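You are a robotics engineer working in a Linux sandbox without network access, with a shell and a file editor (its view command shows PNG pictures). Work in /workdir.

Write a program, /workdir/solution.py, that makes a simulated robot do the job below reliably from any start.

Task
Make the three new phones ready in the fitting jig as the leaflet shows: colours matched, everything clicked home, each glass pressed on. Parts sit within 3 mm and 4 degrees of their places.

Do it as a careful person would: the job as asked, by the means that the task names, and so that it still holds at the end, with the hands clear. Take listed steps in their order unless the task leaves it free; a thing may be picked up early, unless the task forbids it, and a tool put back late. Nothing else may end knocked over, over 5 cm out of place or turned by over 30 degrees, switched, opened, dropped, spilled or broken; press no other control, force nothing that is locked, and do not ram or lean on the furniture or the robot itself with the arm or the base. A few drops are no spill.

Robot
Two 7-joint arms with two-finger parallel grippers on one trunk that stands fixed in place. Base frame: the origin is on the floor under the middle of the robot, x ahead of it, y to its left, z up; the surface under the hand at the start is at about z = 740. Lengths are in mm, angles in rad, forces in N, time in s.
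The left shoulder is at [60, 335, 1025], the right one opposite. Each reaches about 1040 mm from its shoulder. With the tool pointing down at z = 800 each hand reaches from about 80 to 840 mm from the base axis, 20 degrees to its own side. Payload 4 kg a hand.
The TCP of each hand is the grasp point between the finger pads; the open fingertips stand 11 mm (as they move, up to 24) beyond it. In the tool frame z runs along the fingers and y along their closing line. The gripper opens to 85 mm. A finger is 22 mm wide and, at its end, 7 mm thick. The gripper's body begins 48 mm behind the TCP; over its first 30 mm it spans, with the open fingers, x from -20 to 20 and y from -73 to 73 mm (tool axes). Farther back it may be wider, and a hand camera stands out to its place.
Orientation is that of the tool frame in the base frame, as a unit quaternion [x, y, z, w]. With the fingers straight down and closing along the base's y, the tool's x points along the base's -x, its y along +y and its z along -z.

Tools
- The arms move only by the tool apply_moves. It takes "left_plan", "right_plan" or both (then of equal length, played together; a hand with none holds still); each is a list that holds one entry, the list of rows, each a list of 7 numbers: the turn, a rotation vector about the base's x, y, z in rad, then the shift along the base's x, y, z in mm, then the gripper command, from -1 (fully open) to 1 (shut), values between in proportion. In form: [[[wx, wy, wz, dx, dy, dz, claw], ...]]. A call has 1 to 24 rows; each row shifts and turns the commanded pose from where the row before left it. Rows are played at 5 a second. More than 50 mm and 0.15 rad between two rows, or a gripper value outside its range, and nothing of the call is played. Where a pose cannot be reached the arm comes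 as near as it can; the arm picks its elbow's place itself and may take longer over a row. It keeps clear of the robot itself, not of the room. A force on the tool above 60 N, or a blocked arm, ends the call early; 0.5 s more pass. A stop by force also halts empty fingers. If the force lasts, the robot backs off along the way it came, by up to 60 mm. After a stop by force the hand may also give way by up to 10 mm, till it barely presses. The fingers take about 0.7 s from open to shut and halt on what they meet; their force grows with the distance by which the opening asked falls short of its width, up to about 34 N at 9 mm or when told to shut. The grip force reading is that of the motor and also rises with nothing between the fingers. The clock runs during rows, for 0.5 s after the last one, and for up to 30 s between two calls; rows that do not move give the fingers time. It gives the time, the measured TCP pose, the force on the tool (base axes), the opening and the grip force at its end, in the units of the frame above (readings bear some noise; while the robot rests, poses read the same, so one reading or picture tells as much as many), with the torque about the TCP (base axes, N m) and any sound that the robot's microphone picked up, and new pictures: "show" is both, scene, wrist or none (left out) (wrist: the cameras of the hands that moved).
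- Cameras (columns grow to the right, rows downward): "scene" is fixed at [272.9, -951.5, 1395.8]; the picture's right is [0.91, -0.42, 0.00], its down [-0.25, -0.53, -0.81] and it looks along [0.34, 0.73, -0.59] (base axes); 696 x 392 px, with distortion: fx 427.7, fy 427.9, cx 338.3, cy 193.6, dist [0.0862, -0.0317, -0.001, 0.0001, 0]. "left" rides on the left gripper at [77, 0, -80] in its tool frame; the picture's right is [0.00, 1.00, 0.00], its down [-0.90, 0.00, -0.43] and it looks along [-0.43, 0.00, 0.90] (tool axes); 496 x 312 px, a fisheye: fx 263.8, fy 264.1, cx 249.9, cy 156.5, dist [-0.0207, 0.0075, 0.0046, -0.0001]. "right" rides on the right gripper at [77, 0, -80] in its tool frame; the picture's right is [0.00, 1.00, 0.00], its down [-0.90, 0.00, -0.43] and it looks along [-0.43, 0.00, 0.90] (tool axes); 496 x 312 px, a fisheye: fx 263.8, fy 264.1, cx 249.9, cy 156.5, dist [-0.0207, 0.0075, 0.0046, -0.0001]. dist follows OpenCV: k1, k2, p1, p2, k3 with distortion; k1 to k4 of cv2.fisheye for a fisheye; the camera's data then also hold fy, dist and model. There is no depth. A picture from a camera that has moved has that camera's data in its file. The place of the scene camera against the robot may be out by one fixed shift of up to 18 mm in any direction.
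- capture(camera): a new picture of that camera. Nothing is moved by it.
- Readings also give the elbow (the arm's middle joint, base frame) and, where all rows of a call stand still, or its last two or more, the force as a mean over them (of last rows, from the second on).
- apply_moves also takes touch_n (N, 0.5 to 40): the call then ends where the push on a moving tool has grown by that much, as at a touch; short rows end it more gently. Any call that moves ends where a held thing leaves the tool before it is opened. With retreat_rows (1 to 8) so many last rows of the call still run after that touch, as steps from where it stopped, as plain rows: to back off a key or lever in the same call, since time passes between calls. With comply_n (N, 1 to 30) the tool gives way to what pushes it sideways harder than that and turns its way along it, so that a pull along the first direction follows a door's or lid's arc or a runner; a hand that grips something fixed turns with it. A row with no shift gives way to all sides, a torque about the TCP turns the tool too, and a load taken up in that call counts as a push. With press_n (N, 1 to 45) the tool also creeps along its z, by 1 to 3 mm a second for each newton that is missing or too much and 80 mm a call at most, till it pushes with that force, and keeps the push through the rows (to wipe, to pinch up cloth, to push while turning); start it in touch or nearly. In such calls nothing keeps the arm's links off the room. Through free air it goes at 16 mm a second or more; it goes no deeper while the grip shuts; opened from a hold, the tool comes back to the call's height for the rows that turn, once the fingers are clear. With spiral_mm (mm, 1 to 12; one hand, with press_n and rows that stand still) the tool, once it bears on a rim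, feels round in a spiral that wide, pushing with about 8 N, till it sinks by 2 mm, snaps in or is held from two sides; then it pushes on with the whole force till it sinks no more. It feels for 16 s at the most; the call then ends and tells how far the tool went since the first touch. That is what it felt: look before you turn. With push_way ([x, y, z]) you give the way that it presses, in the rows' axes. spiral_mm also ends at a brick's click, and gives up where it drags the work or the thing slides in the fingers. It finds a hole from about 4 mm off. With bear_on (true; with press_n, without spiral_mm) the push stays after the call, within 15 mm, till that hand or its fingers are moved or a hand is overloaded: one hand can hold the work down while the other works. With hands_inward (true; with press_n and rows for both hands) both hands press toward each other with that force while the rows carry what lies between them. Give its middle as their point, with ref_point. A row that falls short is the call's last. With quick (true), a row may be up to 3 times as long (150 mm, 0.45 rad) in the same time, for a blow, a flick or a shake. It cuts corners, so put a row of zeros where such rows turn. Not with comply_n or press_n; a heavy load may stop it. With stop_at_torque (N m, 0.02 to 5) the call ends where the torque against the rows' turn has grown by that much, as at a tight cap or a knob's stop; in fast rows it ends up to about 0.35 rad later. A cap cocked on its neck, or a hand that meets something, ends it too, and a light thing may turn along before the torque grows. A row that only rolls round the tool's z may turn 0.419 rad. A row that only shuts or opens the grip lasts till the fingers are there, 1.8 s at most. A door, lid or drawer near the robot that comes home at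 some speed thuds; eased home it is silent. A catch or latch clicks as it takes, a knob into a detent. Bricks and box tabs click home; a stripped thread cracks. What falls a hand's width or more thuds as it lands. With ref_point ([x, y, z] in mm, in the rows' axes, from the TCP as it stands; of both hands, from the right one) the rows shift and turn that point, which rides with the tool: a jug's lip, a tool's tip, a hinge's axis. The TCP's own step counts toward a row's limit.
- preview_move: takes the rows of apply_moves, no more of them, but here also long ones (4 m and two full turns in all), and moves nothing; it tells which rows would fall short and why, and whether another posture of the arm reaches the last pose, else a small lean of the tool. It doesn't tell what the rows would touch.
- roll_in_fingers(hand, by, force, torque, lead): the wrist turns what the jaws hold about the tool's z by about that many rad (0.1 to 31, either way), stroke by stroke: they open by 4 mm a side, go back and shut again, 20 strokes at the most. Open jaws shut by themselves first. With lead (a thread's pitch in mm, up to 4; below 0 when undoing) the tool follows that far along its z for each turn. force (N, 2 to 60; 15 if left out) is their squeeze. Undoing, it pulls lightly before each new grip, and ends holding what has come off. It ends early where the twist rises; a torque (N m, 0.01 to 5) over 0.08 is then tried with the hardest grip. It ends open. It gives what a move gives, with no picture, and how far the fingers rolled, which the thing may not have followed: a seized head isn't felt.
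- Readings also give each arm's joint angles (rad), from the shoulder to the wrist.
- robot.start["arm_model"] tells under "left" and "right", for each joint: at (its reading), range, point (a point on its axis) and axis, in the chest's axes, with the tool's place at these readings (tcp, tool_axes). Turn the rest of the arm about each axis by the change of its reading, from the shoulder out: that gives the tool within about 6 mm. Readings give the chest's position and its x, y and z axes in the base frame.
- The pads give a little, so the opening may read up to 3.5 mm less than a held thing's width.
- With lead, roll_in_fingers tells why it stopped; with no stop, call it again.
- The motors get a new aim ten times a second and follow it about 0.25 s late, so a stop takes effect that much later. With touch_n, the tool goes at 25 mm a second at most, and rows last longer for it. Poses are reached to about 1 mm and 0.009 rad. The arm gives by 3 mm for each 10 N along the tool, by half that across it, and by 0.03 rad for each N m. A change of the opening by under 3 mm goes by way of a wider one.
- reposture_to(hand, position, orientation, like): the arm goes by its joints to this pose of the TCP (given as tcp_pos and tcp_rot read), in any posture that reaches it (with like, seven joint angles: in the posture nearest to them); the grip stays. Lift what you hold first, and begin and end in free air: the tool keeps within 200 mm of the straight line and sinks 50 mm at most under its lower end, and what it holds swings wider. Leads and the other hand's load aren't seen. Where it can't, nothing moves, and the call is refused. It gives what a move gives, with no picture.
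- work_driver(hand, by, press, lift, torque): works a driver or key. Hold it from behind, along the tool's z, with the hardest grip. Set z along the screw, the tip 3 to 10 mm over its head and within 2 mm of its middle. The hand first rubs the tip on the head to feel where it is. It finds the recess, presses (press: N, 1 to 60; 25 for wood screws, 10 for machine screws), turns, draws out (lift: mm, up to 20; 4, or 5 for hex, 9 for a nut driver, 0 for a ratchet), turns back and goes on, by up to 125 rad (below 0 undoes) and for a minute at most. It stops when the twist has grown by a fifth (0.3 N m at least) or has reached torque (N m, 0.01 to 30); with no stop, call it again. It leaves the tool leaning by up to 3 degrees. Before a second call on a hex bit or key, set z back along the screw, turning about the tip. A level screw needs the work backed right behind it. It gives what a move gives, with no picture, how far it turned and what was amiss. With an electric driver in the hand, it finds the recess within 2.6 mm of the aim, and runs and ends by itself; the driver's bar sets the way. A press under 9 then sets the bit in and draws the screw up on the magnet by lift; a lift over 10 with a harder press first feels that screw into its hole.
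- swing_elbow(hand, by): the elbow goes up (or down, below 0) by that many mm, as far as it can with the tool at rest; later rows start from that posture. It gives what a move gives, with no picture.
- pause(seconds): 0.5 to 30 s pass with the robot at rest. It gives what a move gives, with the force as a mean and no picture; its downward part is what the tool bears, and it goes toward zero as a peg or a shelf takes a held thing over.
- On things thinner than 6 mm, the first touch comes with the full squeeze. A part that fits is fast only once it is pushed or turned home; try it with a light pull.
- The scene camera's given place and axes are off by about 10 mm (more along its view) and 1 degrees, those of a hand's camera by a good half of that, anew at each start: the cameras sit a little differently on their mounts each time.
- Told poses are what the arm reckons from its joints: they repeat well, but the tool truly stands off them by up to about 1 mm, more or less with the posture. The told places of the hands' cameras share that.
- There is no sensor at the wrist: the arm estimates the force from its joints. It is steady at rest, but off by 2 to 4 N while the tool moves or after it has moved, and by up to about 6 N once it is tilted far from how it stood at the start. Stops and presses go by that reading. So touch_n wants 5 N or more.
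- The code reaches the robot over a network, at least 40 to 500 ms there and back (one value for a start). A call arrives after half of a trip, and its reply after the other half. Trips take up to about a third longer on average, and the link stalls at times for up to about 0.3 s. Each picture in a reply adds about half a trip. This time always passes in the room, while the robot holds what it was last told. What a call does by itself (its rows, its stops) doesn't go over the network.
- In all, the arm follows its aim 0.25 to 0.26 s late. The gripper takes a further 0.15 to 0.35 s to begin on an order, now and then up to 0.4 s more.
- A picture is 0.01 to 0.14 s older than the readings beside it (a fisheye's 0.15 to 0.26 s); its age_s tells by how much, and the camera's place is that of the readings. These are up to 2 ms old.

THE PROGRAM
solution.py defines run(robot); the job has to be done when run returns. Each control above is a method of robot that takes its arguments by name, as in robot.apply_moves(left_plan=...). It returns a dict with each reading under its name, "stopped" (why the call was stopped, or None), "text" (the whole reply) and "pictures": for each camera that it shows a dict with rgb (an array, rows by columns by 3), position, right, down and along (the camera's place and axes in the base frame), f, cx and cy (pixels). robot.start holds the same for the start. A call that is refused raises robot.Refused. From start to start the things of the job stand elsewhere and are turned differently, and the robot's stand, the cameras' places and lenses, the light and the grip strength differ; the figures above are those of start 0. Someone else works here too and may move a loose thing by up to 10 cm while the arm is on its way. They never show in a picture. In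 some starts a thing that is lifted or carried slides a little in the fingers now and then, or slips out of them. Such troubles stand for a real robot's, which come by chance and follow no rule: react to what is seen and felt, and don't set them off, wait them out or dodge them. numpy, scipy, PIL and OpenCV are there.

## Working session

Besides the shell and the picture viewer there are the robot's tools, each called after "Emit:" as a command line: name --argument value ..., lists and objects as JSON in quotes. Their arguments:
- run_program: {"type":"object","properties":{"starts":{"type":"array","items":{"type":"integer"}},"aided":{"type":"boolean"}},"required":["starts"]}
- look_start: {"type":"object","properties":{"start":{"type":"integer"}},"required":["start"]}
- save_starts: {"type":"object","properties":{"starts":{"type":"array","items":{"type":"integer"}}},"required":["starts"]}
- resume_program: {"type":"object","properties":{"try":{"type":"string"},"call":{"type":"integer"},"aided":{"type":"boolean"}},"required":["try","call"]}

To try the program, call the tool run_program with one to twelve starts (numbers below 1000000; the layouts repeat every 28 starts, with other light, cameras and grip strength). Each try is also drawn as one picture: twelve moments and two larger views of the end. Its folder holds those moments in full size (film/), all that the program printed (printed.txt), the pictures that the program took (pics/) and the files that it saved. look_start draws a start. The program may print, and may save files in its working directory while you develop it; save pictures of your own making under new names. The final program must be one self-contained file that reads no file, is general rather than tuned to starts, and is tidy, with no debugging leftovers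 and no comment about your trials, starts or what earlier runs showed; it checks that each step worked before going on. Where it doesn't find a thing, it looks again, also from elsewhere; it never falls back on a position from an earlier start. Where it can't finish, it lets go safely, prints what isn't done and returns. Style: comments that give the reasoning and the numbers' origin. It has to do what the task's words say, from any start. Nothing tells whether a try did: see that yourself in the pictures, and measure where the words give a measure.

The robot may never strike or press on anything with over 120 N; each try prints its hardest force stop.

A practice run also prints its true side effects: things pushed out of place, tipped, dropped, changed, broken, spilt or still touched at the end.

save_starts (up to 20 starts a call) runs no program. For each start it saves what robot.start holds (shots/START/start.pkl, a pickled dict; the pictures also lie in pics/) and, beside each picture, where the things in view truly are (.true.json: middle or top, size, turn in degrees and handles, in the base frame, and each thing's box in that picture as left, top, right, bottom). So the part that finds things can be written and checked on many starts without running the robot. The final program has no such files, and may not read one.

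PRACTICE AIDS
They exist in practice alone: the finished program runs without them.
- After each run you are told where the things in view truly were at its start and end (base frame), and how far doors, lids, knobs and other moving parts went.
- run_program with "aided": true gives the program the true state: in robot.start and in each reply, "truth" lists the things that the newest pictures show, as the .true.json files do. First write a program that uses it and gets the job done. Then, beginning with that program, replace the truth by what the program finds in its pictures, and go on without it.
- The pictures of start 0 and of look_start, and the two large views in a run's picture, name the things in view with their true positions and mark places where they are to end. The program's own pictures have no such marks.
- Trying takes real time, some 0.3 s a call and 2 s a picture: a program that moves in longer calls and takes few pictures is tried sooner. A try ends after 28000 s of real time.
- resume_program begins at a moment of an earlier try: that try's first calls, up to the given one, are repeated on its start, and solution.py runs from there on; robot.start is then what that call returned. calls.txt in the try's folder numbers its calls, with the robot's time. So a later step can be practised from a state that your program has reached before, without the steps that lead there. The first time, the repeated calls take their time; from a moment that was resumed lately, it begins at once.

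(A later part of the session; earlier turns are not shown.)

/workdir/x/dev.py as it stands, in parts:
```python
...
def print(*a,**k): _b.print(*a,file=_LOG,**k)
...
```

Emit:
run_program --starts '[57,59,60,61,62,64,66,68,72,73,74,75]' --aided true

```text
start 57: the program ran to its end; ended at 1760 s after 876 calls; force stops 11, the hardest at 83 N; side effects: none; picture: runs/021_start57/film.png
truly, at the start (base frame, mm): compact case middle [604.0, 136.0, 743.0], turned -86.0 degrees; screen glass middle [768.0, -278.0, 757.0], turned -94.0 degrees; compact case middle [558.0, 355.0, 743.0], turned -103.0 degrees; screen glass middle [762.0, -358.0, 757.0], turned -94.0 degrees; compact case middle [568.0, 233.0, 743.0], turned -81.0 degrees; screen glass middle [753.0, -482.0, 757.0], turned 136.0 degrees; compact phone middle [762.0, 323.0, 755.0], turned -90.0 degrees; front bumper middle [503.0, -258.0, 754.0], turned -111.0 degrees; strap button middle [785.0, -191.0, 750.0], turned -46.0 degrees; compact phone middle [762.0, 235.0, 755.0], turned -90.0 degrees; front bumper middle [471.0, -342.0, 754.0], turned -111.0 degrees; strap button middle [719.0, -97.0, 747.0], turned 153.0 degrees; compact phone middle [762.0, 147.0, 755.0], turned -90.0 degrees; front bumper middle [440.0, -426.0, 754.0], turned -111.0 degrees; strap button middle [510.0, 43.0, 750.0], turned -129.0 degrees; hand strap middle [560.0, 34.0, 754.0]
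truly, at the end (base frame, mm): compact case middle [630.0, 36.0, 755.0], turned -90.0 degrees; screen glass middle [625.0, 38.0, 771.0], turned 90.0 degrees; compact case middle [630.0, -65.0, 755.0], turned -90.0 degrees; screen glass middle [643.0, -101.0, 772.0], turned 104.0 degrees; compact case middle [629.0, -165.0, 755.0], turned -90.0 degrees; screen glass middle [622.0, -165.0, 771.0], turned -90.0 degrees; compact phone middle [622.0, -165.0, 758.0], turned -90.0 degrees; front bumper middle [624.0, 38.0, 764.0], turned -88.0 degrees; strap button middle [284.0, 39.0, 747.0], turned -50.0 degrees; compact phone middle [622.0, -64.0, 758.0], turned -90.0 degrees; front bumper middle [623.0, -65.0, 761.0], turned -90.0 degrees; strap button middle [513.0, -106.0, 747.0], turned -79.0 degrees; compact phone middle [623.0, 36.0, 758.0], turned -90.0 degrees; front bumper middle [622.0, -165.0, 762.0], turned 90.0 degrees; strap button middle [694.0, -152.0, 763.0], turned -89.0 degrees; bumper rest middle [471.0, -344.0, 745.0], turned -111.0 degrees

start 59: the program ran to its end; ended at 1584 s after 874 calls; force stops 0; side effects: none; picture: runs/021_start59/film.png
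truly, at the start (base frame, mm): compact case middle [554.0, 293.0, 743.0], turned -88.0 degrees; screen glass middle [690.0, -144.0, 757.0], turned -178.0 degrees; compact case middle [544.0, 520.0, 743.0], turned -87.0 degrees; screen glass middle [720.0, -397.0, 749.0], turned -67.0 degrees; compact case middle [491.0, 424.0, 743.0], turned -94.0 degrees; screen glass middle [696.0, -280.0, 757.0], turned 67.0 degrees; compact phone middle [711.0, 481.0, 755.0], turned -87.0 degrees; front bumper middle [528.0, -149.0, 754.0], turned -110.0 degrees; strap button middle [769.0, 94.0, 750.0], turned 150.0 degrees; compact phone middle [716.0, 393.0, 755.0], turned -87.0 degrees; front bumper middle [496.0, -233.0, 754.0], turned -110.0 degrees; strap button middle [434.0, 175.0, 747.0], turned -48.0 degrees; compact phone middle [721.0, 306.0, 755.0], turned -87.0 degrees; front bumper middle [465.0, -317.0, 754.0], turned -110.0 degrees; strap button middle [668.0, -8.0, 750.0], turned 110.0 degrees; hand strap middle [461.0, 133.0, 747.0]
truly, at the end (base frame, mm): compact case middle [579.0, 185.0, 755.0], turned -90.0 degrees; screen glass middle [571.0, 186.0, 771.0], turned 90.0 degrees; compact case middle [579.0, 85.0, 755.0], turned -89.0 degrees; screen glass middle [572.0, -15.0, 771.0], turned -90.0 degrees; compact case middle [578.0, -15.0, 755.0], turned -90.0 degrees; screen glass middle [573.0, 85.0, 771.0], turned 91.0 degrees; compact phone middle [571.0, -15.0, 758.0], turned -90.0 degrees; front bumper middle [571.0, 185.0, 762.0], turned -90.0 degrees; strap button middle [643.0, 197.0, 763.0], turned -95.0 degrees; compact phone middle [572.0, 85.0, 758.0], turned -90.0 degrees; front bumper middle [572.0, 85.0, 762.0], turned -89.0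 degrees; strap button middle [643.0, 98.0, 763.0], turned -99.0 degrees; compact phone middle [571.0, 185.0, 758.0], turned -90.0 degrees; front bumper middle [571.0, -15.0, 762.0], turned -90.0 degrees; strap button middle [643.0, -3.0, 763.0], turned 2.0 degrees; bumper rest middle [496.0, -233.0, 745.0], turned -110.0 degrees

start 60: the program ran to its end; ended at 1262 s after 673 calls; force stops 0; side effects: none; picture: runs/021_start60/film.png
truly, at the start (base frame, mm): compact case middle [545.0, 199.0, 743.0], turned -83.0 degrees; screen glass middle [769.0, -238.0, 757.0], turned -92.0 degrees; compact case middle [556.0, 380.0, 743.0], turned -88.0 degrees; screen glass middle [766.0, -318.0, 757.0], turned -92.0 degrees; compact case middle [585.0, 297.0, 743.0], turned -89.0 degrees; screen glass middle [818.0, -442.0, 757.0], turned 36.0 degrees; compact phone middle [772.0, 362.0, 755.0], turned -95.0 degrees; front bumper middle [571.0, -256.0, 754.0], turned -83.0 degrees; strap button middle [518.0, 169.0, 752.0], turned -56.0 degrees; compact phone middle [763.0, 274.0, 755.0], turned -95.0 degrees; front bumper middle [582.0, -345.0, 754.0], turned -83.0 degrees; strap button middle [528.0, -155.0, 748.0], turned -17.0 degrees; compact phone middle [755.0, 187.0, 755.0], turned -95.0 degrees; front bumper middle [592.0, -434.0, 754.0], turned -83.0 degrees; strap button middle [710.0, -16.0, 756.0], turned 42.0 degrees; hand strap middle [559.0, 198.0, 746.0]
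truly, at the end (base frame, mm): compact case middle [630.0, 85.0, 755.0], turned -91.0 degrees; screen glass middle [623.0, 86.0, 771.0], turned -91.0 degrees; compact case middle [629.0, -15.0, 755.0], turned -90.0 degrees; screen glass middle [623.0, -15.0, 771.0], turned 90.0 degrees; compact case middle [631.0, -115.0, 755.0], turned -90.0 degrees; screen glass middle [622.0, -115.0, 771.0], turned -90.0 degrees; compact phone middle [623.0, -115.0, 758.0], turned -90.0 degrees; front bumper middle [622.0, 85.0, 762.0], turned 89.0 degrees; strap button middle [694.0, 97.0, 763.0], turned -87.0 degrees; compact phone middle [622.0, -15.0, 758.0], turned -90.0 degrees; front bumper middle [622.0, -15.0, 762.0], turned 90.0 degrees; strap button middle [694.0, -3.0, 763.0], turned -129.0 degrees; compact phone middle [622.0, 85.0, 758.0], turned -91.0 degrees; front bumper middle [623.0, -115.0, 762.0], turned -90.0 degrees; strap button middle [695.0, -103.0, 763.0], turned -77.0 degrees; bumper rest middle [582.0, -345.0, 745.0], turned -83.0 degrees

start 61: the program ran to its end; ended at 1134 s after 618 calls; force stops 0; side effects: none; picture: runs/021_start61/film.png
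truly, at the start (base frame, mm): compact case middle [604.0, 193.0, 743.0], turned -88.0 degrees; screen glass middle [743.0, -199.0, 757.0], turned 85.0 degrees; compact case middle [524.0, 414.0, 743.0], turned -59.0 degrees; screen glass middle [845.0, -361.0, 754.0], turned -162.0 degrees; compact case middle [586.0, 300.0, 743.0], turned -92.0 degrees; screen glass middle [758.0, -488.0, 749.0], turned -77.0 degrees; compact phone middle [756.0, 409.0, 755.0], turned -90.0 degrees; front bumper middle [551.0, -232.0, 754.0], turned -113.0 degrees; strap button middle [640.0, 161.0, 751.0], turned -142.0 degrees; compact phone middle [755.0, 321.0, 755.0], turned -90.0 degrees; front bumper middle [517.0, -315.0, 754.0], turned -113.0 degrees; strap button middle [509.0, 15.0, 750.0], turned 122.0 degrees; compact phone middle [755.0, 233.0, 755.0], turned -90.0 degrees; front bumper middle [482.0, -398.0, 754.0], turned -113.0 degrees; strap button middle [526.0, -106.0, 747.0], turned 53.0 degrees; hand strap middle [466.0, -13.0, 744.0]
truly, at the end (base frame, mm): compact case middle [630.0, 85.0, 755.0], turned -90.0 degrees; screen glass middle [623.0, 86.0, 771.0], turned 89.0 degrees; compact case middle [628.0, -15.0, 755.0], turned -89.0 degrees; screen glass middle [622.0, -14.0, 771.0], turned -89.0 degrees; compact case middle [629.0, -115.0, 755.0], turned -90.0 degrees; screen glass middle [622.0, -115.0, 771.0], turned 90.0 degrees; compact phone middle [622.0, -115.0, 758.0], turned -90.0 degrees; front bumper middle [622.0, 85.0, 762.0], turned -90.0 degrees; strap button middle [694.0, 97.0, 763.0], turned -105.0 degrees; compact phone middle [621.0, -15.0, 758.0], turned -90.0 degrees; front bumper middle [621.0, -15.0, 762.0], turned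 -89.0 degrees; strap button middle [693.0, -2.0, 763.0], turned -99.0 degrees; compact phone middle [622.0, 85.0, 758.0], turned -91.0 degrees; front bumper middle [622.0, -115.0, 762.0], turned -90.0 degrees; strap button middle [694.0, -103.0, 763.0], turned -102.0 degrees; bumper rest middle [517.0, -315.0, 745.0], turned -113.0 degrees

start 62: the program ran to its end; ended at 1379 s after 811 calls; force stops 0; side effects: none; picture: runs/021_start62/film.png
truly, at the start (base frame, mm): compact case middle [440.0, 192.0, 743.0], turned -85.0 degrees; screen glass middle [712.0, -235.0, 757.0], turned -90.0 degrees; compact case middle [514.0, 418.0, 743.0], turned -80.0 degrees; screen glass middle [712.0, -315.0, 757.0], turned -90.0 degrees; compact case middle [436.0, 307.0, 743.0], turned -79.0 degrees; screen glass middle [730.0, -477.0, 749.0], turned 104.0 degrees; compact phone middle [710.0, 365.0, 755.0], turned -90.0 degrees; front bumper middle [504.0, -250.0, 754.0], turned -90.0 degrees; strap button middle [756.0, -136.0, 747.0], turned -91.0 degrees; compact phone middle [710.0, 277.0, 755.0], turned -90.0 degrees; front bumper middle [504.0, -340.0, 754.0], turned -90.0 degrees; strap button middle [754.0, -71.0, 750.0], turned -112.0 degrees; compact phone middle [711.0, 189.0, 755.0], turned -90.0 degrees; front bumper middle [505.0, -430.0, 754.0], turned -90.0 degrees; strap button middle [539.0, 225.0, 750.0], turned -159.0 degrees; hand strap middle [557.0, 177.0, 744.0]
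truly, at the end (base frame, mm): compact case middle [578.0, 85.0, 755.0], turned -90.0 degrees; screen glass middle [571.0, 85.0, 771.0], turned 89.0 degrees; compact case middle [580.0, -15.0, 755.0], turned -90.0 degrees; screen glass middle [574.0, -15.0, 771.0], turned 89.0 degrees; compact case middle [578.0, -115.0, 755.0], turned -90.0 degrees; screen glass middle [572.0, -115.0, 771.0], turned -91.0 degrees; compact phone middle [571.0, -115.0, 758.0], turned -90.0 degrees; front bumper middle [571.0, 85.0, 762.0], turned 89.0 degrees; strap button middle [643.0, 97.0, 763.0], turned -54.0 degrees; compact phone middle [573.0, -15.0, 758.0], turned -91.0 degrees; front bumper middle [573.0, -15.0, 762.0], turned 89.0 degrees; strap button middle [646.0, -3.0, 764.0], turned -89.0 degrees; compact phone middle [571.0, 85.0, 758.0], turned -91.0 degrees; front bumper middle [571.0, -115.0, 762.0], turned 90.0 degrees; strap button middle [643.0, -103.0, 763.0], turned -78.0 degrees; bumper rest middle [504.0, -340.0, 745.0], turned -90.0 degrees

start 64: the program ran to its end; ended at 1153 s after 651 calls; force stops 0; side effects: none; picture: runs/021_start64/film.png
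truly, at the start (base frame, mm): compact case middle [560.0, 205.0, 743.0], turned -88.0 degrees; screen glass middle [704.0, -203.0, 757.0], turned 94.0 degrees; compact case middle [552.0, 415.0, 743.0], turned -81.0 degrees; screen glass middle [679.0, -432.0, 757.0], turned 164.0 degrees; compact case middle [458.0, 306.0, 743.0], turned -105.0 degrees; screen glass middle [792.0, -437.0, 755.0], turned -99.0 degrees; compact phone middle [712.0, 373.0, 755.0], turned -90.0 degrees; front bumper middle [550.0, -255.0, 754.0], turned -95.0 degrees; strap button middle [667.0, 33.0, 750.0], turned -167.0 degrees; compact phone middle [712.0, 285.0, 755.0], turned -90.0 degrees; front bumper middle [543.0, -344.0, 754.0], turned -95.0 degrees; strap button middle [765.0, -72.0, 747.0], turned -112.0 degrees; compact phone middle [712.0, 197.0, 755.0], turned -90.0 degrees; front bumper middle [536.0, -434.0, 754.0], turned -95.0 degrees; strap button middle [377.0, 118.0, 750.0], turned 24.0 degrees; hand strap middle [355.0, 165.0, 744.0]
truly, at the end (base frame, mm): compact case middle [580.0, 85.0, 755.0], turned -90.0 degrees; screen glass middle [573.0, 86.0, 771.0], turned 90.0 degrees; compact case middle [579.0, -15.0, 755.0], turned -90.0 degrees; screen glass middle [572.0, -15.0, 771.0], turned 90.0 degrees; compact case middle [579.0, -115.0, 755.0], turned -90.0 degrees; screen glass middle [572.0, -114.0, 771.0], turned 90.0 degrees; compact phone middle [571.0, -115.0, 758.0], turned -90.0 degrees; front bumper middle [573.0, 85.0, 762.0], turned -90.0 degrees; strap button middle [645.0, 97.0, 763.0], turned -103.0 degrees; compact phone middle [571.0, -15.0, 758.0], turned -90.0 degrees; front bumper middle [571.0, -15.0, 762.0], turned 90.0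 degrees; strap button middle [643.0, -3.0, 763.0], turned -78.0 degrees; compact phone middle [573.0, 85.0, 758.0], turned -90.0 degrees; front bumper middle [571.0, -115.0, 762.0], turned 90.0 degrees; strap button middle [643.0, -103.0, 763.0], turned -77.0 degrees; bumper rest middle [543.0, -344.0, 745.0], turned -95.0 degrees

start 66: the program ran to its end; ended at 1049 s after 556 calls; force stops 0; side effects: none; picture: runs/021_start66/film.png
truly, at the start (base frame, mm): compact case middle [587.0, 103.0, 743.0], turned -93.0 degrees; screen glass middle [752.0, -343.0, 757.0], turned -87.0 degrees; compact case middle [610.0, 326.0, 743.0], turned -89.0 degrees; screen glass middle [756.0, -423.0, 757.0], turned -87.0 degrees; compact case middle [577.0, 215.0, 743.0], turned -72.0 degrees; screen glass middle [838.0, -535.0, 756.0], turned 87.0 degrees; compact phone middle [771.0, 278.0, 755.0], turned -89.0 degrees; front bumper middle [594.0, -356.0, 754.0], turned -99.0 degrees; strap button middle [810.0, -275.0, 750.0], turned 54.0 degrees; compact phone middle [771.0, 190.0, 755.0], turned -89.0 degrees; front bumper middle [580.0, -445.0, 754.0], turned -99.0 degrees; strap button middle [527.0, -153.0, 750.0], turned -53.0 degrees; compact phone middle [772.0, 102.0, 755.0], turned -89.0 degrees; front bumper middle [566.0, -534.0, 754.0], turned -99.0 degrees; strap button middle [532.0, 120.0, 749.0], turned -24.0 degrees; hand strap middle [574.0, -159.0, 755.0]
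truly, at the end (base frame, mm): compact case middle [630.0, -14.0, 755.0], turned -90.0 degrees; screen glass middle [623.0, -14.0, 771.0], turned 90.0 degrees; compact case middle [629.0, -115.0, 755.0], turned -90.0 degrees; screen glass middle [621.0, -115.0, 771.0], turned 90.0 degrees; compact case middle [630.0, -215.0, 755.0], turned -90.0 degrees; screen glass middle [623.0, -215.0, 771.0], turned -90.0 degrees; compact phone middle [623.0, -215.0, 758.0], turned -90.0 degrees; front bumper middle [623.0, -14.0, 762.0], turned 90.0 degrees; strap button middle [695.0, -2.0, 763.0], turned -95.0 degrees; compact phone middle [621.0, -115.0, 758.0], turned -90.0 degrees; front bumper middle [621.0, -115.0, 762.0], turned 90.0 degrees; strap button middle [693.0, -103.0, 763.0], turned -95.0 degrees; compact phone middle [623.0, -14.0, 758.0], turned -90.0 degrees; front bumper middle [623.0, -215.0, 762.0], turned 90.0 degrees; strap button middle [695.0, -202.0, 763.0], turned -92.0 degrees; bumper rest middle [580.0, -445.0, 745.0], turned -99.0 degrees

start 68: the program ran to its end; ended at 1169 s after 546 calls; force stops 0; side effects: none; picture: runs/021_start68/film.png
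truly, at the start (base frame, mm): compact case middle [549.0, 195.0, 743.0], turned -88.0 degrees; screen glass middle [719.0, -270.0, 757.0], turned -90.0 degrees; compact case middle [494.0, 410.0, 743.0], turned -100.0 degrees; screen glass middle [802.0, -482.0, 754.0], turned 116.0 degrees; compact case middle [554.0, 285.0, 743.0], turned -90.0 degrees; screen glass middle [612.0, -539.0, 749.0], turned -96.0 degrees; compact phone middle [717.0, 382.0, 755.0], turned -90.0 degrees; front bumper middle [403.0, -236.0, 754.0], turned -62.0 degrees; strap button middle [427.0, 71.0, 750.0], turned -179.0 degrees; compact phone middle [717.0, 294.0, 755.0], turned -90.0 degrees; front bumper middle [445.0, -316.0, 754.0], turned -62.0 degrees; strap button middle [471.0, -51.0, 750.0], turned -144.0 degrees; compact phone middle [717.0, 206.0, 755.0], turned -90.0 degrees; front bumper middle [487.0, -396.0, 754.0], turned -62.0 degrees; strap button middle [391.0, 225.0, 750.0], turned -85.0 degrees; hand strap middle [495.0, -93.0, 753.0]
truly, at the end (base frame, mm): compact case middle [579.0, 85.0, 755.0], turned -90.0 degrees; screen glass middle [572.0, 86.0, 771.0], turned 90.0 degrees; compact case middle [580.0, -15.0, 755.0], turned -90.0 degrees; screen glass middle [573.0, -14.0, 771.0], turned 90.0 degrees; compact case middle [579.0, -115.0, 755.0], turned -90.0 degrees; screen glass middle [572.0, -115.0, 771.0], turned 90.0 degrees; compact phone middle [572.0, -115.0, 758.0], turned -90.0 degrees; front bumper middle [571.0, 85.0, 762.0], turned -90.0 degrees; strap button middle [643.0, 97.0, 763.0], turned -99.0 degrees; compact phone middle [573.0, -15.0, 758.0], turned -90.0 degrees; front bumper middle [573.0, -15.0, 762.0], turned -90.0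 degrees; strap button middle [645.0, -3.0, 763.0], turned -72.0 degrees; compact phone middle [571.0, 85.0, 758.0], turned -90.0 degrees; front bumper middle [572.0, -115.0, 762.0], turned -90.0 degrees; strap button middle [644.0, -103.0, 763.0], turned -100.0 degrees; bumper rest middle [445.0, -316.0, 745.0], turned -62.0 degrees

start 72: the program ran to its end; ended at 1765 s after 833 calls; force stops 0; side effects: none; picture: runs/021_start72/film.png
truly, at the start (base frame, mm): compact case middle [613.0, 95.0, 743.0], turned -84.0 degrees; screen glass middle [766.0, -320.0, 757.0], turned 146.0 degrees; compact case middle [497.0, 291.0, 743.0], turned -83.0 degrees; screen glass middle [754.0, -447.0, 757.0], turned -89.0 degrees; compact case middle [550.0, 201.0, 743.0], turned -91.0 degrees; screen glass middle [805.0, -563.0, 757.0], turned -12.0 degrees; compact phone middle [762.0, 315.0, 755.0], turned -89.0 degrees; front bumper middle [508.0, -345.0, 754.0], turned -99.0 degrees; strap button middle [468.0, 33.0, 750.0], turned -176.0 degrees; compact phone middle [763.0, 227.0, 755.0], turned -89.0 degrees; front bumper middle [494.0, -434.0, 754.0], turned -99.0 degrees; strap button middle [740.0, 54.0, 748.0], turned 95.0 degrees; compact phone middle [764.0, 139.0, 755.0], turned -89.0 degrees; front bumper middle [481.0, -523.0, 754.0], turned -99.0 degrees; strap button middle [488.0, -67.0, 747.0], turned -130.0 degrees; hand strap middle [451.0, -102.0, 743.0]
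truly, at the end (base frame, mm): compact case middle [630.0, -14.0, 755.0], turned -90.0 degrees; screen glass middle [621.0, -114.0, 771.0], turned -90.0 degrees; compact case middle [628.0, -115.0, 755.0], turned -89.0 degrees; screen glass middle [622.0, -215.0, 771.0], turned 89.0 degrees; compact case middle [629.0, -215.0, 755.0], turned -91.0 degrees; screen glass middle [805.0, -563.0, 757.0], turned -12.0 degrees; compact phone middle [622.0, -215.0, 758.0], turned -91.0 degrees; front bumper middle [530.0, -329.0, 748.0], turned -94.0 degrees; strap button middle [695.0, -2.0, 763.0], turned -73.0 degrees; compact phone middle [621.0, -115.0, 758.0], turned -89.0 degrees; front bumper middle [621.0, -115.0, 762.0], turned 90.0 degrees; strap button middle [693.0, -102.0, 763.0], turned -93.0 degrees; compact phone middle [623.0, -14.0, 758.0], turned -90.0 degrees; front bumper middle [622.0, -215.0, 762.0], turned 89.0 degrees; strap button middle [694.0, -203.0, 763.0], turned -85.0 degrees; bumper rest middle [495.0, -439.0, 745.0], turned -100.0 degrees

start 73: the program ran to its end; ended at 2058 s after 1002 calls; force stops 0; side effects: none; picture: runs/021_start73/film.png
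truly, at the start (base frame, mm): compact case middle [519.0, 145.0, 743.0], turned -90.0 degrees; screen glass middle [700.0, -316.0, 757.0], turned -91.0 degrees; compact case middle [505.0, 354.0, 743.0], turned -106.0 degrees; screen glass middle [699.0, -396.0, 757.0], turned -91.0 degrees; compact case middle [475.0, 237.0, 743.0], turned -100.0 degrees; screen glass middle [775.0, -494.0, 756.0], turned -87.0 degrees; compact phone middle [712.0, 323.0, 755.0], turned -90.0 degrees; front bumper middle [406.0, -263.0, 754.0], turned -68.0 degrees; strap button middle [619.0, 130.0, 750.0], turned 179.0 degrees; compact phone middle [712.0, 235.0, 755.0], turned -90.0 degrees; front bumper middle [439.0, -347.0, 754.0], turned -68.0 degrees; strap button middle [553.0, 141.0, 749.0], turned 76.0 degrees; compact phone middle [712.0, 147.0, 755.0], turned -90.0 degrees; front bumper middle [473.0, -431.0, 754.0], turned -68.0 degrees; strap button middle [555.0, 90.0, 755.0], turned 10.0 degrees; hand strap middle [555.0, 116.0, 750.0]
truly, at the end (base frame, mm): compact case middle [580.0, 35.0, 755.0], turned -90.0 degrees; screen glass middle [573.0, 35.0, 771.0], turned 90.0 degrees; compact case middle [579.0, -65.0, 755.0], turned -90.0 degrees; screen glass middle [572.0, -65.0, 771.0], turned 90.0 degrees; compact case middle [580.0, -165.0, 755.0], turned -90.0 degrees; screen glass middle [573.0, -164.0, 771.0], turned 90.0 degrees; compact phone middle [571.0, -65.0, 758.0], turned -90.0 degrees; front bumper middle [573.0, 35.0, 762.0], turned -90.0 degrees; strap button middle [645.0, 47.0, 763.0], turned -79.0 degrees; compact phone middle [573.0, 35.0, 758.0], turned -90.0 degrees; front bumper middle [571.0, -65.0, 762.0], turned -90.0 degrees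; strap button middle [422.0, -80.0, 747.0], turned -90.0 degrees; compact phone middle [573.0, -165.0, 758.0], turned -90.0 degrees; front bumper middle [573.0, -165.0, 762.0], turned -90.0 degrees; strap button middle [645.0, -152.0, 763.0], turned -86.0 degrees; bumper rest middle [439.0, -347.0, 745.0], turned -68.0 degrees

start 74: the program ran to its end; ended at 1352 s after 674 calls; force stops 0; side effects: none; picture: runs/021_start74/film.png
truly, at the start (base frame, mm): compact case middle [611.0, 189.0, 743.0], turned -89.0 degrees; screen glass middle [745.0, -214.0, 758.0], turned -13.0 degrees; compact case middle [523.0, 393.0, 743.0], turned -97.0 degrees; screen glass middle [765.0, -335.0, 757.0], turned -90.0 degrees; compact case middle [588.0, 286.0, 743.0], turned -82.0 degrees; screen glass middle [830.0, -488.0, 749.0], turned -47.0 degrees; compact phone middle [758.0, 374.0, 755.0], turned -87.0 degrees; front bumper middle [568.0, -233.0, 754.0], turned -103.0 degrees; strap button middle [556.0, 173.0, 749.0], turned -138.0 degrees; compact phone middle [762.0, 286.0, 755.0], turned -87.0 degrees; front bumper middle [549.0, -321.0, 754.0], turned -103.0 degrees; strap button middle [769.0, 118.0, 747.0], turned -126.0 degrees; compact phone middle [766.0, 198.0, 755.0], turned -87.0 degrees; front bumper middle [529.0, -409.0, 754.0], turned -103.0 degrees; strap button middle [650.0, 251.0, 747.0], turned 88.0 degrees; hand strap middle [637.0, 211.0, 754.0]
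truly, at the end (base frame, mm): compact case middle [630.0, 85.0, 755.0], turned -90.0 degrees; screen glass middle [623.0, 86.0, 771.0], turned -90.0 degrees; compact case middle [630.0, -15.0, 755.0], turned -90.0 degrees; screen glass middle [623.0, -15.0, 771.0], turned 90.0 degrees; compact case middle [630.0, -115.0, 755.0], turned -90.0 degrees; screen glass middle [624.0, -116.0, 771.0], turned 90.0 degrees; compact phone middle [623.0, -115.0, 758.0], turned -90.0 degrees; front bumper middle [623.0, 85.0, 762.0], turned 90.0 degrees; strap button middle [695.0, 98.0, 763.0], turned -105.0 degrees; compact phone middle [623.0, -15.0, 758.0], turned -90.0 degrees; front bumper middle [623.0, -15.0, 762.0], turned -90.0 degrees; strap button middle [695.0, -4.0, 763.0], turned -96.0 degrees; compact phone middle [623.0, 85.0, 758.0], turned -90.0 degrees; front bumper middle [623.0, -115.0, 762.0], turned -90.0 degrees; strap button middle [695.0, -103.0, 763.0], turned -80.0 degrees; bumper rest middle [549.0, -321.0, 745.0], turned -103.0 degrees

start 75: the program ran to its end; ended at 1698 s after 1101 calls; force stops 0; side effects: fit button on the floor; fit glass on the floor; fit leaflet on the floor; picture: runs/021_start75/film.png
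truly, at the start (base frame, mm): compact case middle [529.0, 142.0, 743.0], turned -88.0 degrees; screen glass middle [756.0, -304.0, 757.0], turned 75.0 degrees; compact case middle [484.0, 354.0, 743.0], turned -112.0 degrees; screen glass middle [746.0, -389.0, 757.0], turned -90.0 degrees; compact case middle [599.0, 238.0, 743.0], turned -91.0 degrees; screen glass middle [810.0, -529.0, 754.0], turned -46.0 degrees; compact phone middle [761.0, 354.0, 755.0], turned -88.0 degrees; front bumper middle [526.0, -308.0, 754.0], turned -96.0 degrees; strap button middle [639.0, 238.0, 749.0], turned 72.0 degrees; compact phone middle [765.0, 266.0, 755.0], turned -88.0 degrees; front bumper middle [518.0, -397.0, 754.0], turned -96.0 degrees; strap button middle [801.0, -220.0, 750.0], turned -82.0 degrees; compact phone middle [768.0, 178.0, 755.0], turned -88.0 degrees; front bumper middle [509.0, -487.0, 754.0], turned -96.0 degrees; strap button middle [469.0, 131.0, 752.0], turned -62.0 degrees; hand strap middle [512.0, 115.0, 749.0]
truly, at the end (base frame, mm): compact case middle [630.0, 35.0, 755.0], turned -90.0 degrees; screen glass middle [623.0, 35.0, 771.0], turned 91.0 degrees; compact case middle [628.0, -65.0, 755.0], turned -90.0 degrees; screen glass middle [621.0, -65.0, 771.0], turned -89.0 degrees; compact case middle [628.0, -165.0, 755.0], turned -90.0 degrees; compact phone middle [626.0, -182.0, 763.0], turned -105.0 degrees; front bumper middle [622.0, 35.0, 762.0], turned -90.0 degrees; strap button middle [694.0, 47.0, 763.0], turned -75.0 degrees; compact phone middle [621.0, -65.0, 758.0], turned -90.0 degrees; front bumper middle [621.0, -65.0, 762.0], turned 90.0 degrees; compact phone middle [622.0, 35.0, 758.0], turned -90.0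 degrees; front bumper middle [508.0, -487.0, 754.0], turned -96.0 degrees; strap button middle [693.0, -153.0, 763.0], turned -77.0 degrees; bumper rest middle [517.0, -397.0, 745.0], turned -96.0 degrees
```

```bash
cd /workdir; cat > x/ov.sh <<'E'
#!/bin/bash
# overview of a batch: setbacks per step
for d in "$@"; do echo "# $d"; grep -E "^(==|Setback|CRASH|END|Not done|All)" $d/log.txt | python3 -c "
import sys,re
out=[];step=None
for l in sys.stdin:
    l=l.strip()
    if l.startswith('=='): step=re.sub(r' pic (\d+)',r' p\1',l[3:]); step=re.sub(r't=(\d+)\.\d',r't\1',step)
    elif l.startswith('Setback') or l.startswith('CRASH'): out.append('['+str(step)+'] '+l.replace('Setback: ','').replace('the ','').replace('fell short of its goal','short').replace('stopped in row','row')[:75])
    else: out.append(l)
print('\n'.join('  '+o for o in out))"; done
E
chmod +x x/ov.sh; x/ov.sh runs/021_*
```

```text
# runs/021_start57
  [phone -> blue t562 p65] phone has moved.
  [phone -> blue t580 p67] phone has moved.
  [bumper -> blue t722 p82] right hand short (row 10 (right hand): held thing left tool; commanded pose
  [park pink t1000 p113] right hand short (row 13 (right hand): force on tool passed its limit at 71
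  [pin pink t1125 p134] right hand short (row 8 (right hand): force on tool passed its limit at 61 
  [pin pink t1130 p134] right hand short (row 5 (right hand): force on tool passed its limit at 60 
  [pin pink t1134 p134] right hand short (row 5 (right hand): force on tool passed its limit at 60 
  [pin pink t1139 p134] right hand short (row 5 (right hand): force on tool passed its limit at 61 
  [pin pink t1143 p134] right hand short (row 3 (right hand): force on tool passed its limit at 60 
  [park blue t1157 p137] left hand short (row 22 (left hand): force on tool passed its limit at 83 N
  [pin blue t1227 p144] left hand short (row 22 (left hand): force on tool passed its limit at 81 N
  [park blue t1275 p150] fingers missed blue strap's button.
  [park blue t1319 p157] left hand short (row 14 (left hand): force on tool passed its limit at 72 N
  [park blue t1374 p167] left hand short (row 12 (left hand): force on tool passed its limit at 65 N
  [park blue t1419 p174] left hand short (row 12 (left hand): force on tool passed its limit at 71 N
  [park green t1462 p181] green strap's button has moved.
  [park green t1546 p192] green strap's button had to be set upright first.
  Not done: the strap in the pink bay.
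  Not done: the strap in the blue bay.
  END t 1759.8 pics 210 wall 3227 cpu 204
# runs/021_start59
  [park green t85 p24] fingers met something over green strap's button.
  [park green t135 p28] pin of green strap's button found no hole.
  [park green t281 p32] fingers missed green strap's button.
  [park pink t642 p56] fingers met something over pink strap's button.
  [park pink t677 p60] fingers missed pink strap's button.
  All three phones are ready.
  END t 1584.0 pics 158 wall 3078 cpu 147
# runs/021_start60
  [park green t81 p24] pin of green strap's button found no hole.
  All three phones are ready.
  END t 1262.2 pics 133 wall 2453 cpu 126
# runs/021_start61
  [phone -> blue t613 p77] phone has moved.
  [glass -> blue t834 p104] fingers missed glass.
  All three phones are ready.
  END t 1133.4 pics 137 wall 2196 cpu 139
# runs/021_start62
  [pin green t939 p121] green strap's button did not click home.
  [pin green t1015 p128] green strap's button did not click home.
  [pin green t1097 p135] green strap's button did not click home.
  [pin green t1188 p142] green strap's button did not click home.
  [pin green t1253 p149] green strap's button did not click home.
  [pin green t1320 p156] green strap's button did not click home.
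  Not done: the strap in the green bay.
  END t 1378.9 pics 163 wall 2743 cpu 150
# runs/021_start64
  [pin blue t835 p103] pin of blue strap's button found no hole.
  [park blue t933 p110] blue strap's button had to be set upright first.
  All three phones are ready.
  END t 1152.5 pics 135 wall 2284 cpu 127
# runs/021_start66
  [phone -> green t533 p65] no hand can take phone to its bay in one go.
  All three phones are ready.
  END t 1048.4 pics 121 wall 2104 cpu 118
# runs/021_start68
  All three phones are ready.
  END t 1168.8 pics 119 wall 2156 cpu 124
# runs/021_start72
  [park blue t95 p24] left hand short (row 7 (left hand): held thing left tool; commanded pose is
  [phone -> green t750 p81] no hand can take phone to its bay in one go.
  [bumper -> pink t847 p89] right hand short (row 10 (right hand): held thing left tool; commanded pose
  [bumper -> pink t876 p91] bumper has moved.
  [bumper -> pink t901 p93] fingers missed bumper.
  [bumper -> pink t918 p95] fingers missed bumper.
  [bumper -> pink t936 p97] fingers missed bumper.
  [bumper -> pink t953 p99] fingers missed bumper.
  [bumper -> pink t972 p101] fingers missed bumper.
  [bumper -> pink t989 p103] fingers missed bumper.
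  [bumper -> blue t1008 p105] fingers missed bumper.
  [bumper -> blue t1026 p107] bumper has moved.
  [bumper -> green t1099 p113] bumper has moved.
  [bumper -> green t1123 p115] fingers missed bumper.
  [bumper -> green t1153 p117] fingers missed bumper.
  [bumper -> green t1182 p119] fingers missed bumper.
  [bumper -> green t1220 p121] fingers missed bumper.
  [bumper -> green t1245 p123] fingers missed bumper.
  [bumper -> green t1268 p125] bumper did not click home.
  Not done: the bumper in the pink bay.
  Not done: the glass in the pink bay.
  END t 1764.5 pics 164 wall 3045 cpu 206
# runs/021_start73
  [park green t539 p55] fingers met something over green strap's button.
  [phone -> blue t933 p90] phone has moved.
  [phone -> blue t955 p92] fingers missed phone.
  [phone -> blue t993 p95] fingers missed phone.
  [phone -> blue t1021 p97] phone is not where it was.
  [phone -> green t1080 p104] phone has moved.
  [phone -> green t1169 p118] phone has moved.
  [phone -> green t1187 p120] phone has moved.
  [phone -> green t1216 p124] phone has moved.
  [phone -> green t1233 p126] phone has moved.
  [park blue t1651 p171] blue strap's button had to be set upright first.
  [park blue t1710 p178] blue strap's button had to be set upright first.
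  [park blue t1769 p185] blue strap's button had to be set upright first.
  [park blue t1828 p192] blue strap's button had to be set upright first.
  [park blue t1886 p199] blue strap's button had to be set upright first.
  [park blue t1946 p206] blue strap's button had to be set upright first.
  Not done: the strap in the blue bay.
  END t 2058.3 pics 217 wall 3545 cpu 254
# runs/021_start74
  [park blue t94 p24] fingers met something over blue strap's button.
  [park pink t273 p39] fingers missed pink strap's button.
  [park pink t328 p46] fingers missed pink strap's button.
  [park pink t367 p50] fingers missed pink strap's button.
  [bumper -> green t942 p111] right hand short (row 18 (right hand): held thing left tool; commanded pose
  All three phones are ready.
  END t 1352.1 pics 153 wall 2576 cpu 152
# runs/021_start75
  [green case -> green t396 p56] green case does not lie right.
  [phone -> green t519 p72] left hand short (None).
  [phone -> green t519 p72] Setback while letting go: left hand short (None).
  [phone -> green t557 p75] right hand short (None).
  [phone -> green t592 p79] right hand short (None).
  [phone -> green t619 p83] phone did not click home.
  [phone -> green t657 p87] phone did not click home.
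  [phone -> green t699 p91] phone did not click home.
  [phone -> green t741 p95] phone did not click home.
  [phone -> green t776 p99] phone did not click home.
  [bumper -> pink t818 p103] right hand short (row 8 (right hand): held thing left tool; commanded pose 
  [glass -> pink t907 p113] glass is not where it was.
  [glass -> pink t926 p116] glass does not lie inside its bumper.
  [glass -> pink t962 p120] glass does not lie inside its bumper.
  [glass -> blue t1032 p129] glass is not where it was.
  [pin blue t1195 p154] blue strap's button was not found.
  [pin blue t1266 p178] blue strap's button was not found.
  [pin blue t1334 p202] blue strap's button was not found.
  [pin blue t1402 p226] blue strap's button was not found.
  [pin blue t1471 p250] blue strap's button was not found.
  [pin blue t1541 p274] blue strap's button was not found.
  Not done: the strap in the blue bay.
  Not done: the phone in the green bay.
  Not done: the bumper in the green bay.
  Not done: the glass in the green bay.
  END t 1698.4 pics 305 wall 3319 cpu 180
```

```bash
cd /workdir; awk '/== pin pink t=9/{p=1} p' runs/021_start57/log.txt | cut -c1-230 | head -70
```

```text
== pin pink t=981.4 pic 107
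   p107 button score 0.36 near [744.1  18.8] [762.9 -50.6 751.9] y-145.9 t78.0| true-est [-0.4  1.4  0.7] yaw -87 tilt 162
   p110 button score 0.45 near [762.9 -50.6] [763.9 -53.2 750.5] y103.3 t167.6| true-est [-0.4  0.8 -1.4] yaw -87 tilt 162
   no plan
== park pink t=1000.9 pic 113
   p113 button score 0.45 near [763.9 -53.2] [764.4 -52.8 749.8] y115.3 t168.4| true-est [-0.9  0.4 -0.7] yaw -87 tilt 162
   no plan
   no plan
   cord plan right [771.  -39.1 767.9] y30.0 t165.7
      >> r t 1033.6 [770.9 -39.1 769.6] ['TOUCH']
      >> r t 1044.8 [439.7  22.1 796.6] ['heard: pop']
      >> r t 1046.5 [440.3  23.2 796.2] ['TOUCH']
   release [440.4  23.1 770.3] y-150.2 t0.5 F [-3.9, 0.1, 1.5] w2.3 joints 5
      >> r t 1048.0 [437.   27.1 797.3] ['heard: pop']
      >> r t 1051.6 [440.6  20.7 840.8] ['heard: pop']
   p117 button score 0.00 near [440.4  23.1] 
   p121 button score 0.15 near [448.9 -31.4] [482.  -72.6 750.9] y2.6 t46.1| true-est [-0.1  0.9 -0.8] yaw 31 tilt 51
      >> r t 1123.7 [487.  -73.9 883. ] ['heard: pop, pop', 'stops so far: 1, the hardest at 71 N', 'stopped in row 13 (right hand): the force on the tool passed its limit at 71 N (the readings are from after the stop); the comman
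Setback: the right hand fell short of its goal (stopped in row 13 (right hand): the force on the tool passed its limit at 71 N (the readings are from after the stop); the commanded pose is now the measured one).
      >> r t 1125.2 [488.  -76.1 912.8] ['stops so far: 1, the hardest at 71 N']
== pin pink t=1125.2 pic 134
      >> r t 1126.3 [488.1 -76.1 912.5] ['stops so far: 1, the hardest at 71 N']
      >> r t 1128.8 [468.   98.8 857.6] ['stops so far: 2, the hardest at 71 N', 'stopped in row 8 (right hand): the force on the tool passed its limit at 61 N (the readings are from after the stop); the commanded pose is now the 
Setback: the right hand fell short of its goal (stopped in row 8 (right hand): the force on the tool passed its limit at 61 N (the readings are from after the stop); the commanded pose is now the measured one).
      >> r t 1130.3 [471.8  95.2 887.8] ['stops so far: 2, the hardest at 71 N']
== pin pink t=1130.3 pic 134
      >> r t 1131.4 [471.8  95.1 887.8] ['stops so far: 2, the hardest at 71 N']
      >> r t 1133.3 [465.1 100.3 857.1] ['stops so far: 3, the hardest at 71 N', 'stopped in row 5 (right hand): the force on the tool passed its limit at 60 N (the readings are from after the stop); the commanded pose is now the 
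Setback: the right hand fell short of its goal (stopped in row 5 (right hand): the force on the tool passed its limit at 60 N (the readings are from after the stop); the commanded pose is now the measured one).
      >> r t 1134.8 [468.   98.3 888.6] ['stops so far: 3, the hardest at 71 N']
== pin pink t=1134.8 pic 134
      >> r t 1135.9 [468.1  98.3 888.7] ['stops so far: 3, the hardest at 71 N']
      >> r t 1137.9 [464.1 102.  858.5] ['stops so far: 4, the hardest at 71 N', 'stopped in row 5 (right hand): the force on the tool passed its limit at 60 N (the readings are from after the stop); the commanded pose is now the 
Setback: the right hand fell short of its goal (stopped in row 5 (right hand): the force on the tool passed its limit at 60 N (the readings are from after the stop); the commanded pose is now the measured one).
      >> r t 1139.4 [465.6 100.4 888.3] ['stops so far: 4, the hardest at 71 N']
== pin pink t=1139.4 pic 134
      >> r t 1140.5 [465.7 100.2 888. ] ['stops so far: 4, the hardest at 71 N']
      >> r t 1142.4 [463.  102.3 857.4] ['stops so far: 5, the hardest at 71 N', 'stopped in row 5 (right hand): the force on the tool passed its limit at 61 N (the readings are from after the stop); the commanded pose is now the 
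Setback: the right hand fell short of its goal (stopped in row 5 (right hand): the force on the tool passed its limit at 61 N (the readings are from after the stop); the commanded pose is now the measured one).
      >> r t 1143.9 [464.8 100.8 888.4] ['stops so far: 5, the hardest at 71 N']
== pin pink t=1143.9 pic 134
      >> r t 1145.0 [464.7 100.8 888.4] ['stops so far: 5, the hardest at 71 N']
      >> r t 1146.3 [465.3  94.6 860.1] ['stops so far: 6, the hardest at 71 N', 'stopped in row 3 (right hand): the force on the tool passed its limit at 60 N (the readings are from after the stop); the commanded pose is now the 
Setback: the right hand fell short of its goal (stopped in row 3 (right hand): the force on the tool passed its limit at 60 N (the readings are from after the stop); the commanded pose is now the measured one).
      >> r t 1147.8 [464.6  94.6 890.6] ['stops so far: 6, the hardest at 71 N']
== pin blue t=1147.8 pic 134
      >> r t 1148.9 [464.6  94.6 890.3] ['stops so far: 6, the hardest at 71 N']
      >> r t 1152.2 [753.4  -6.7 835.8] ['stops so far: 6, the hardest at 71 N']
      >> r t 1154.5 [ 759.9 -136.1  829.5] ['stops so far: 6, the hardest at 71 N']
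      >> r t 1157.3 [788.8 -75.5 836.9] ['stops so far: 6, the hardest at 71 N']
   p134 button score 0.59 near [744.2 -66.3] [721.  -75.7 747.5] y-35.3 t94.8| true-est [-0.5  0.2 -0.8] yaw 57 tilt 90
   no plan
== park blue t=1157.3 pic 137
      >> r t 1161.5 [788.8 -75.4 836.8] ['stops so far: 6, the hardest at 71 N']
      >> r t 1163.2 [736.9 -15.2 828.7] ['stops so far: 6, the hardest at 71 N']
      >> r t 1165.5 [ 742.1 -143.5  822.5] ['stops so far: 6, the hardest at 71 N']
      >> r t 1167.6 [774.4 -81.5 836.9] ['stops so far: 6, the hardest at 71 N']
   p137 button score 0.59 near [721.  -75.7] [721.1 -75.9 747.5] y-33.5 t93.1| true-est [-0.7  0.3 -0.7] yaw 57 tilt 90
   no plan
   no plan
      >> r t 1172.3 [774.4 -82.  836.9] ['stops so far: 6, the hardest at 71 N']
      >> r t 1173.6 [790.  -91.5 859.9] ['stops so far: 6, the hardest at 71 N']
   cord plan right [773.4 -61.8 767.9] y180.0 t165.7
      >> r t 1176.9 [789.5 -91.8 859.5] ['stops so far: 6, the hardest at 71 N']
      >> r t 1179.0 [773.3 -62.2 787.7] ['stops so far: 6, the hardest at 71 N']
      >> r t 1183.7 [773.6 -62.5 766. ] ['stops so far: 6, the hardest at 71 N', 'TOUCH']
      >> r t 1185.0 [773.3 -62.1 767.2] ['stops so far: 6, the hardest at 71 N']
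      >> r t 1186.5 [773.4 -62.1 767.3] ['stops so far: 6, the hardest at 71 N']
      >> r t 1187.8 [773.  -62.4 780.5] ['stops so far: 6, the hardest at 71 N']
      >> r t 1192.4 [485.2 -79.5 804.2] ['stops so far: 6, the hardest at 71 N']
```

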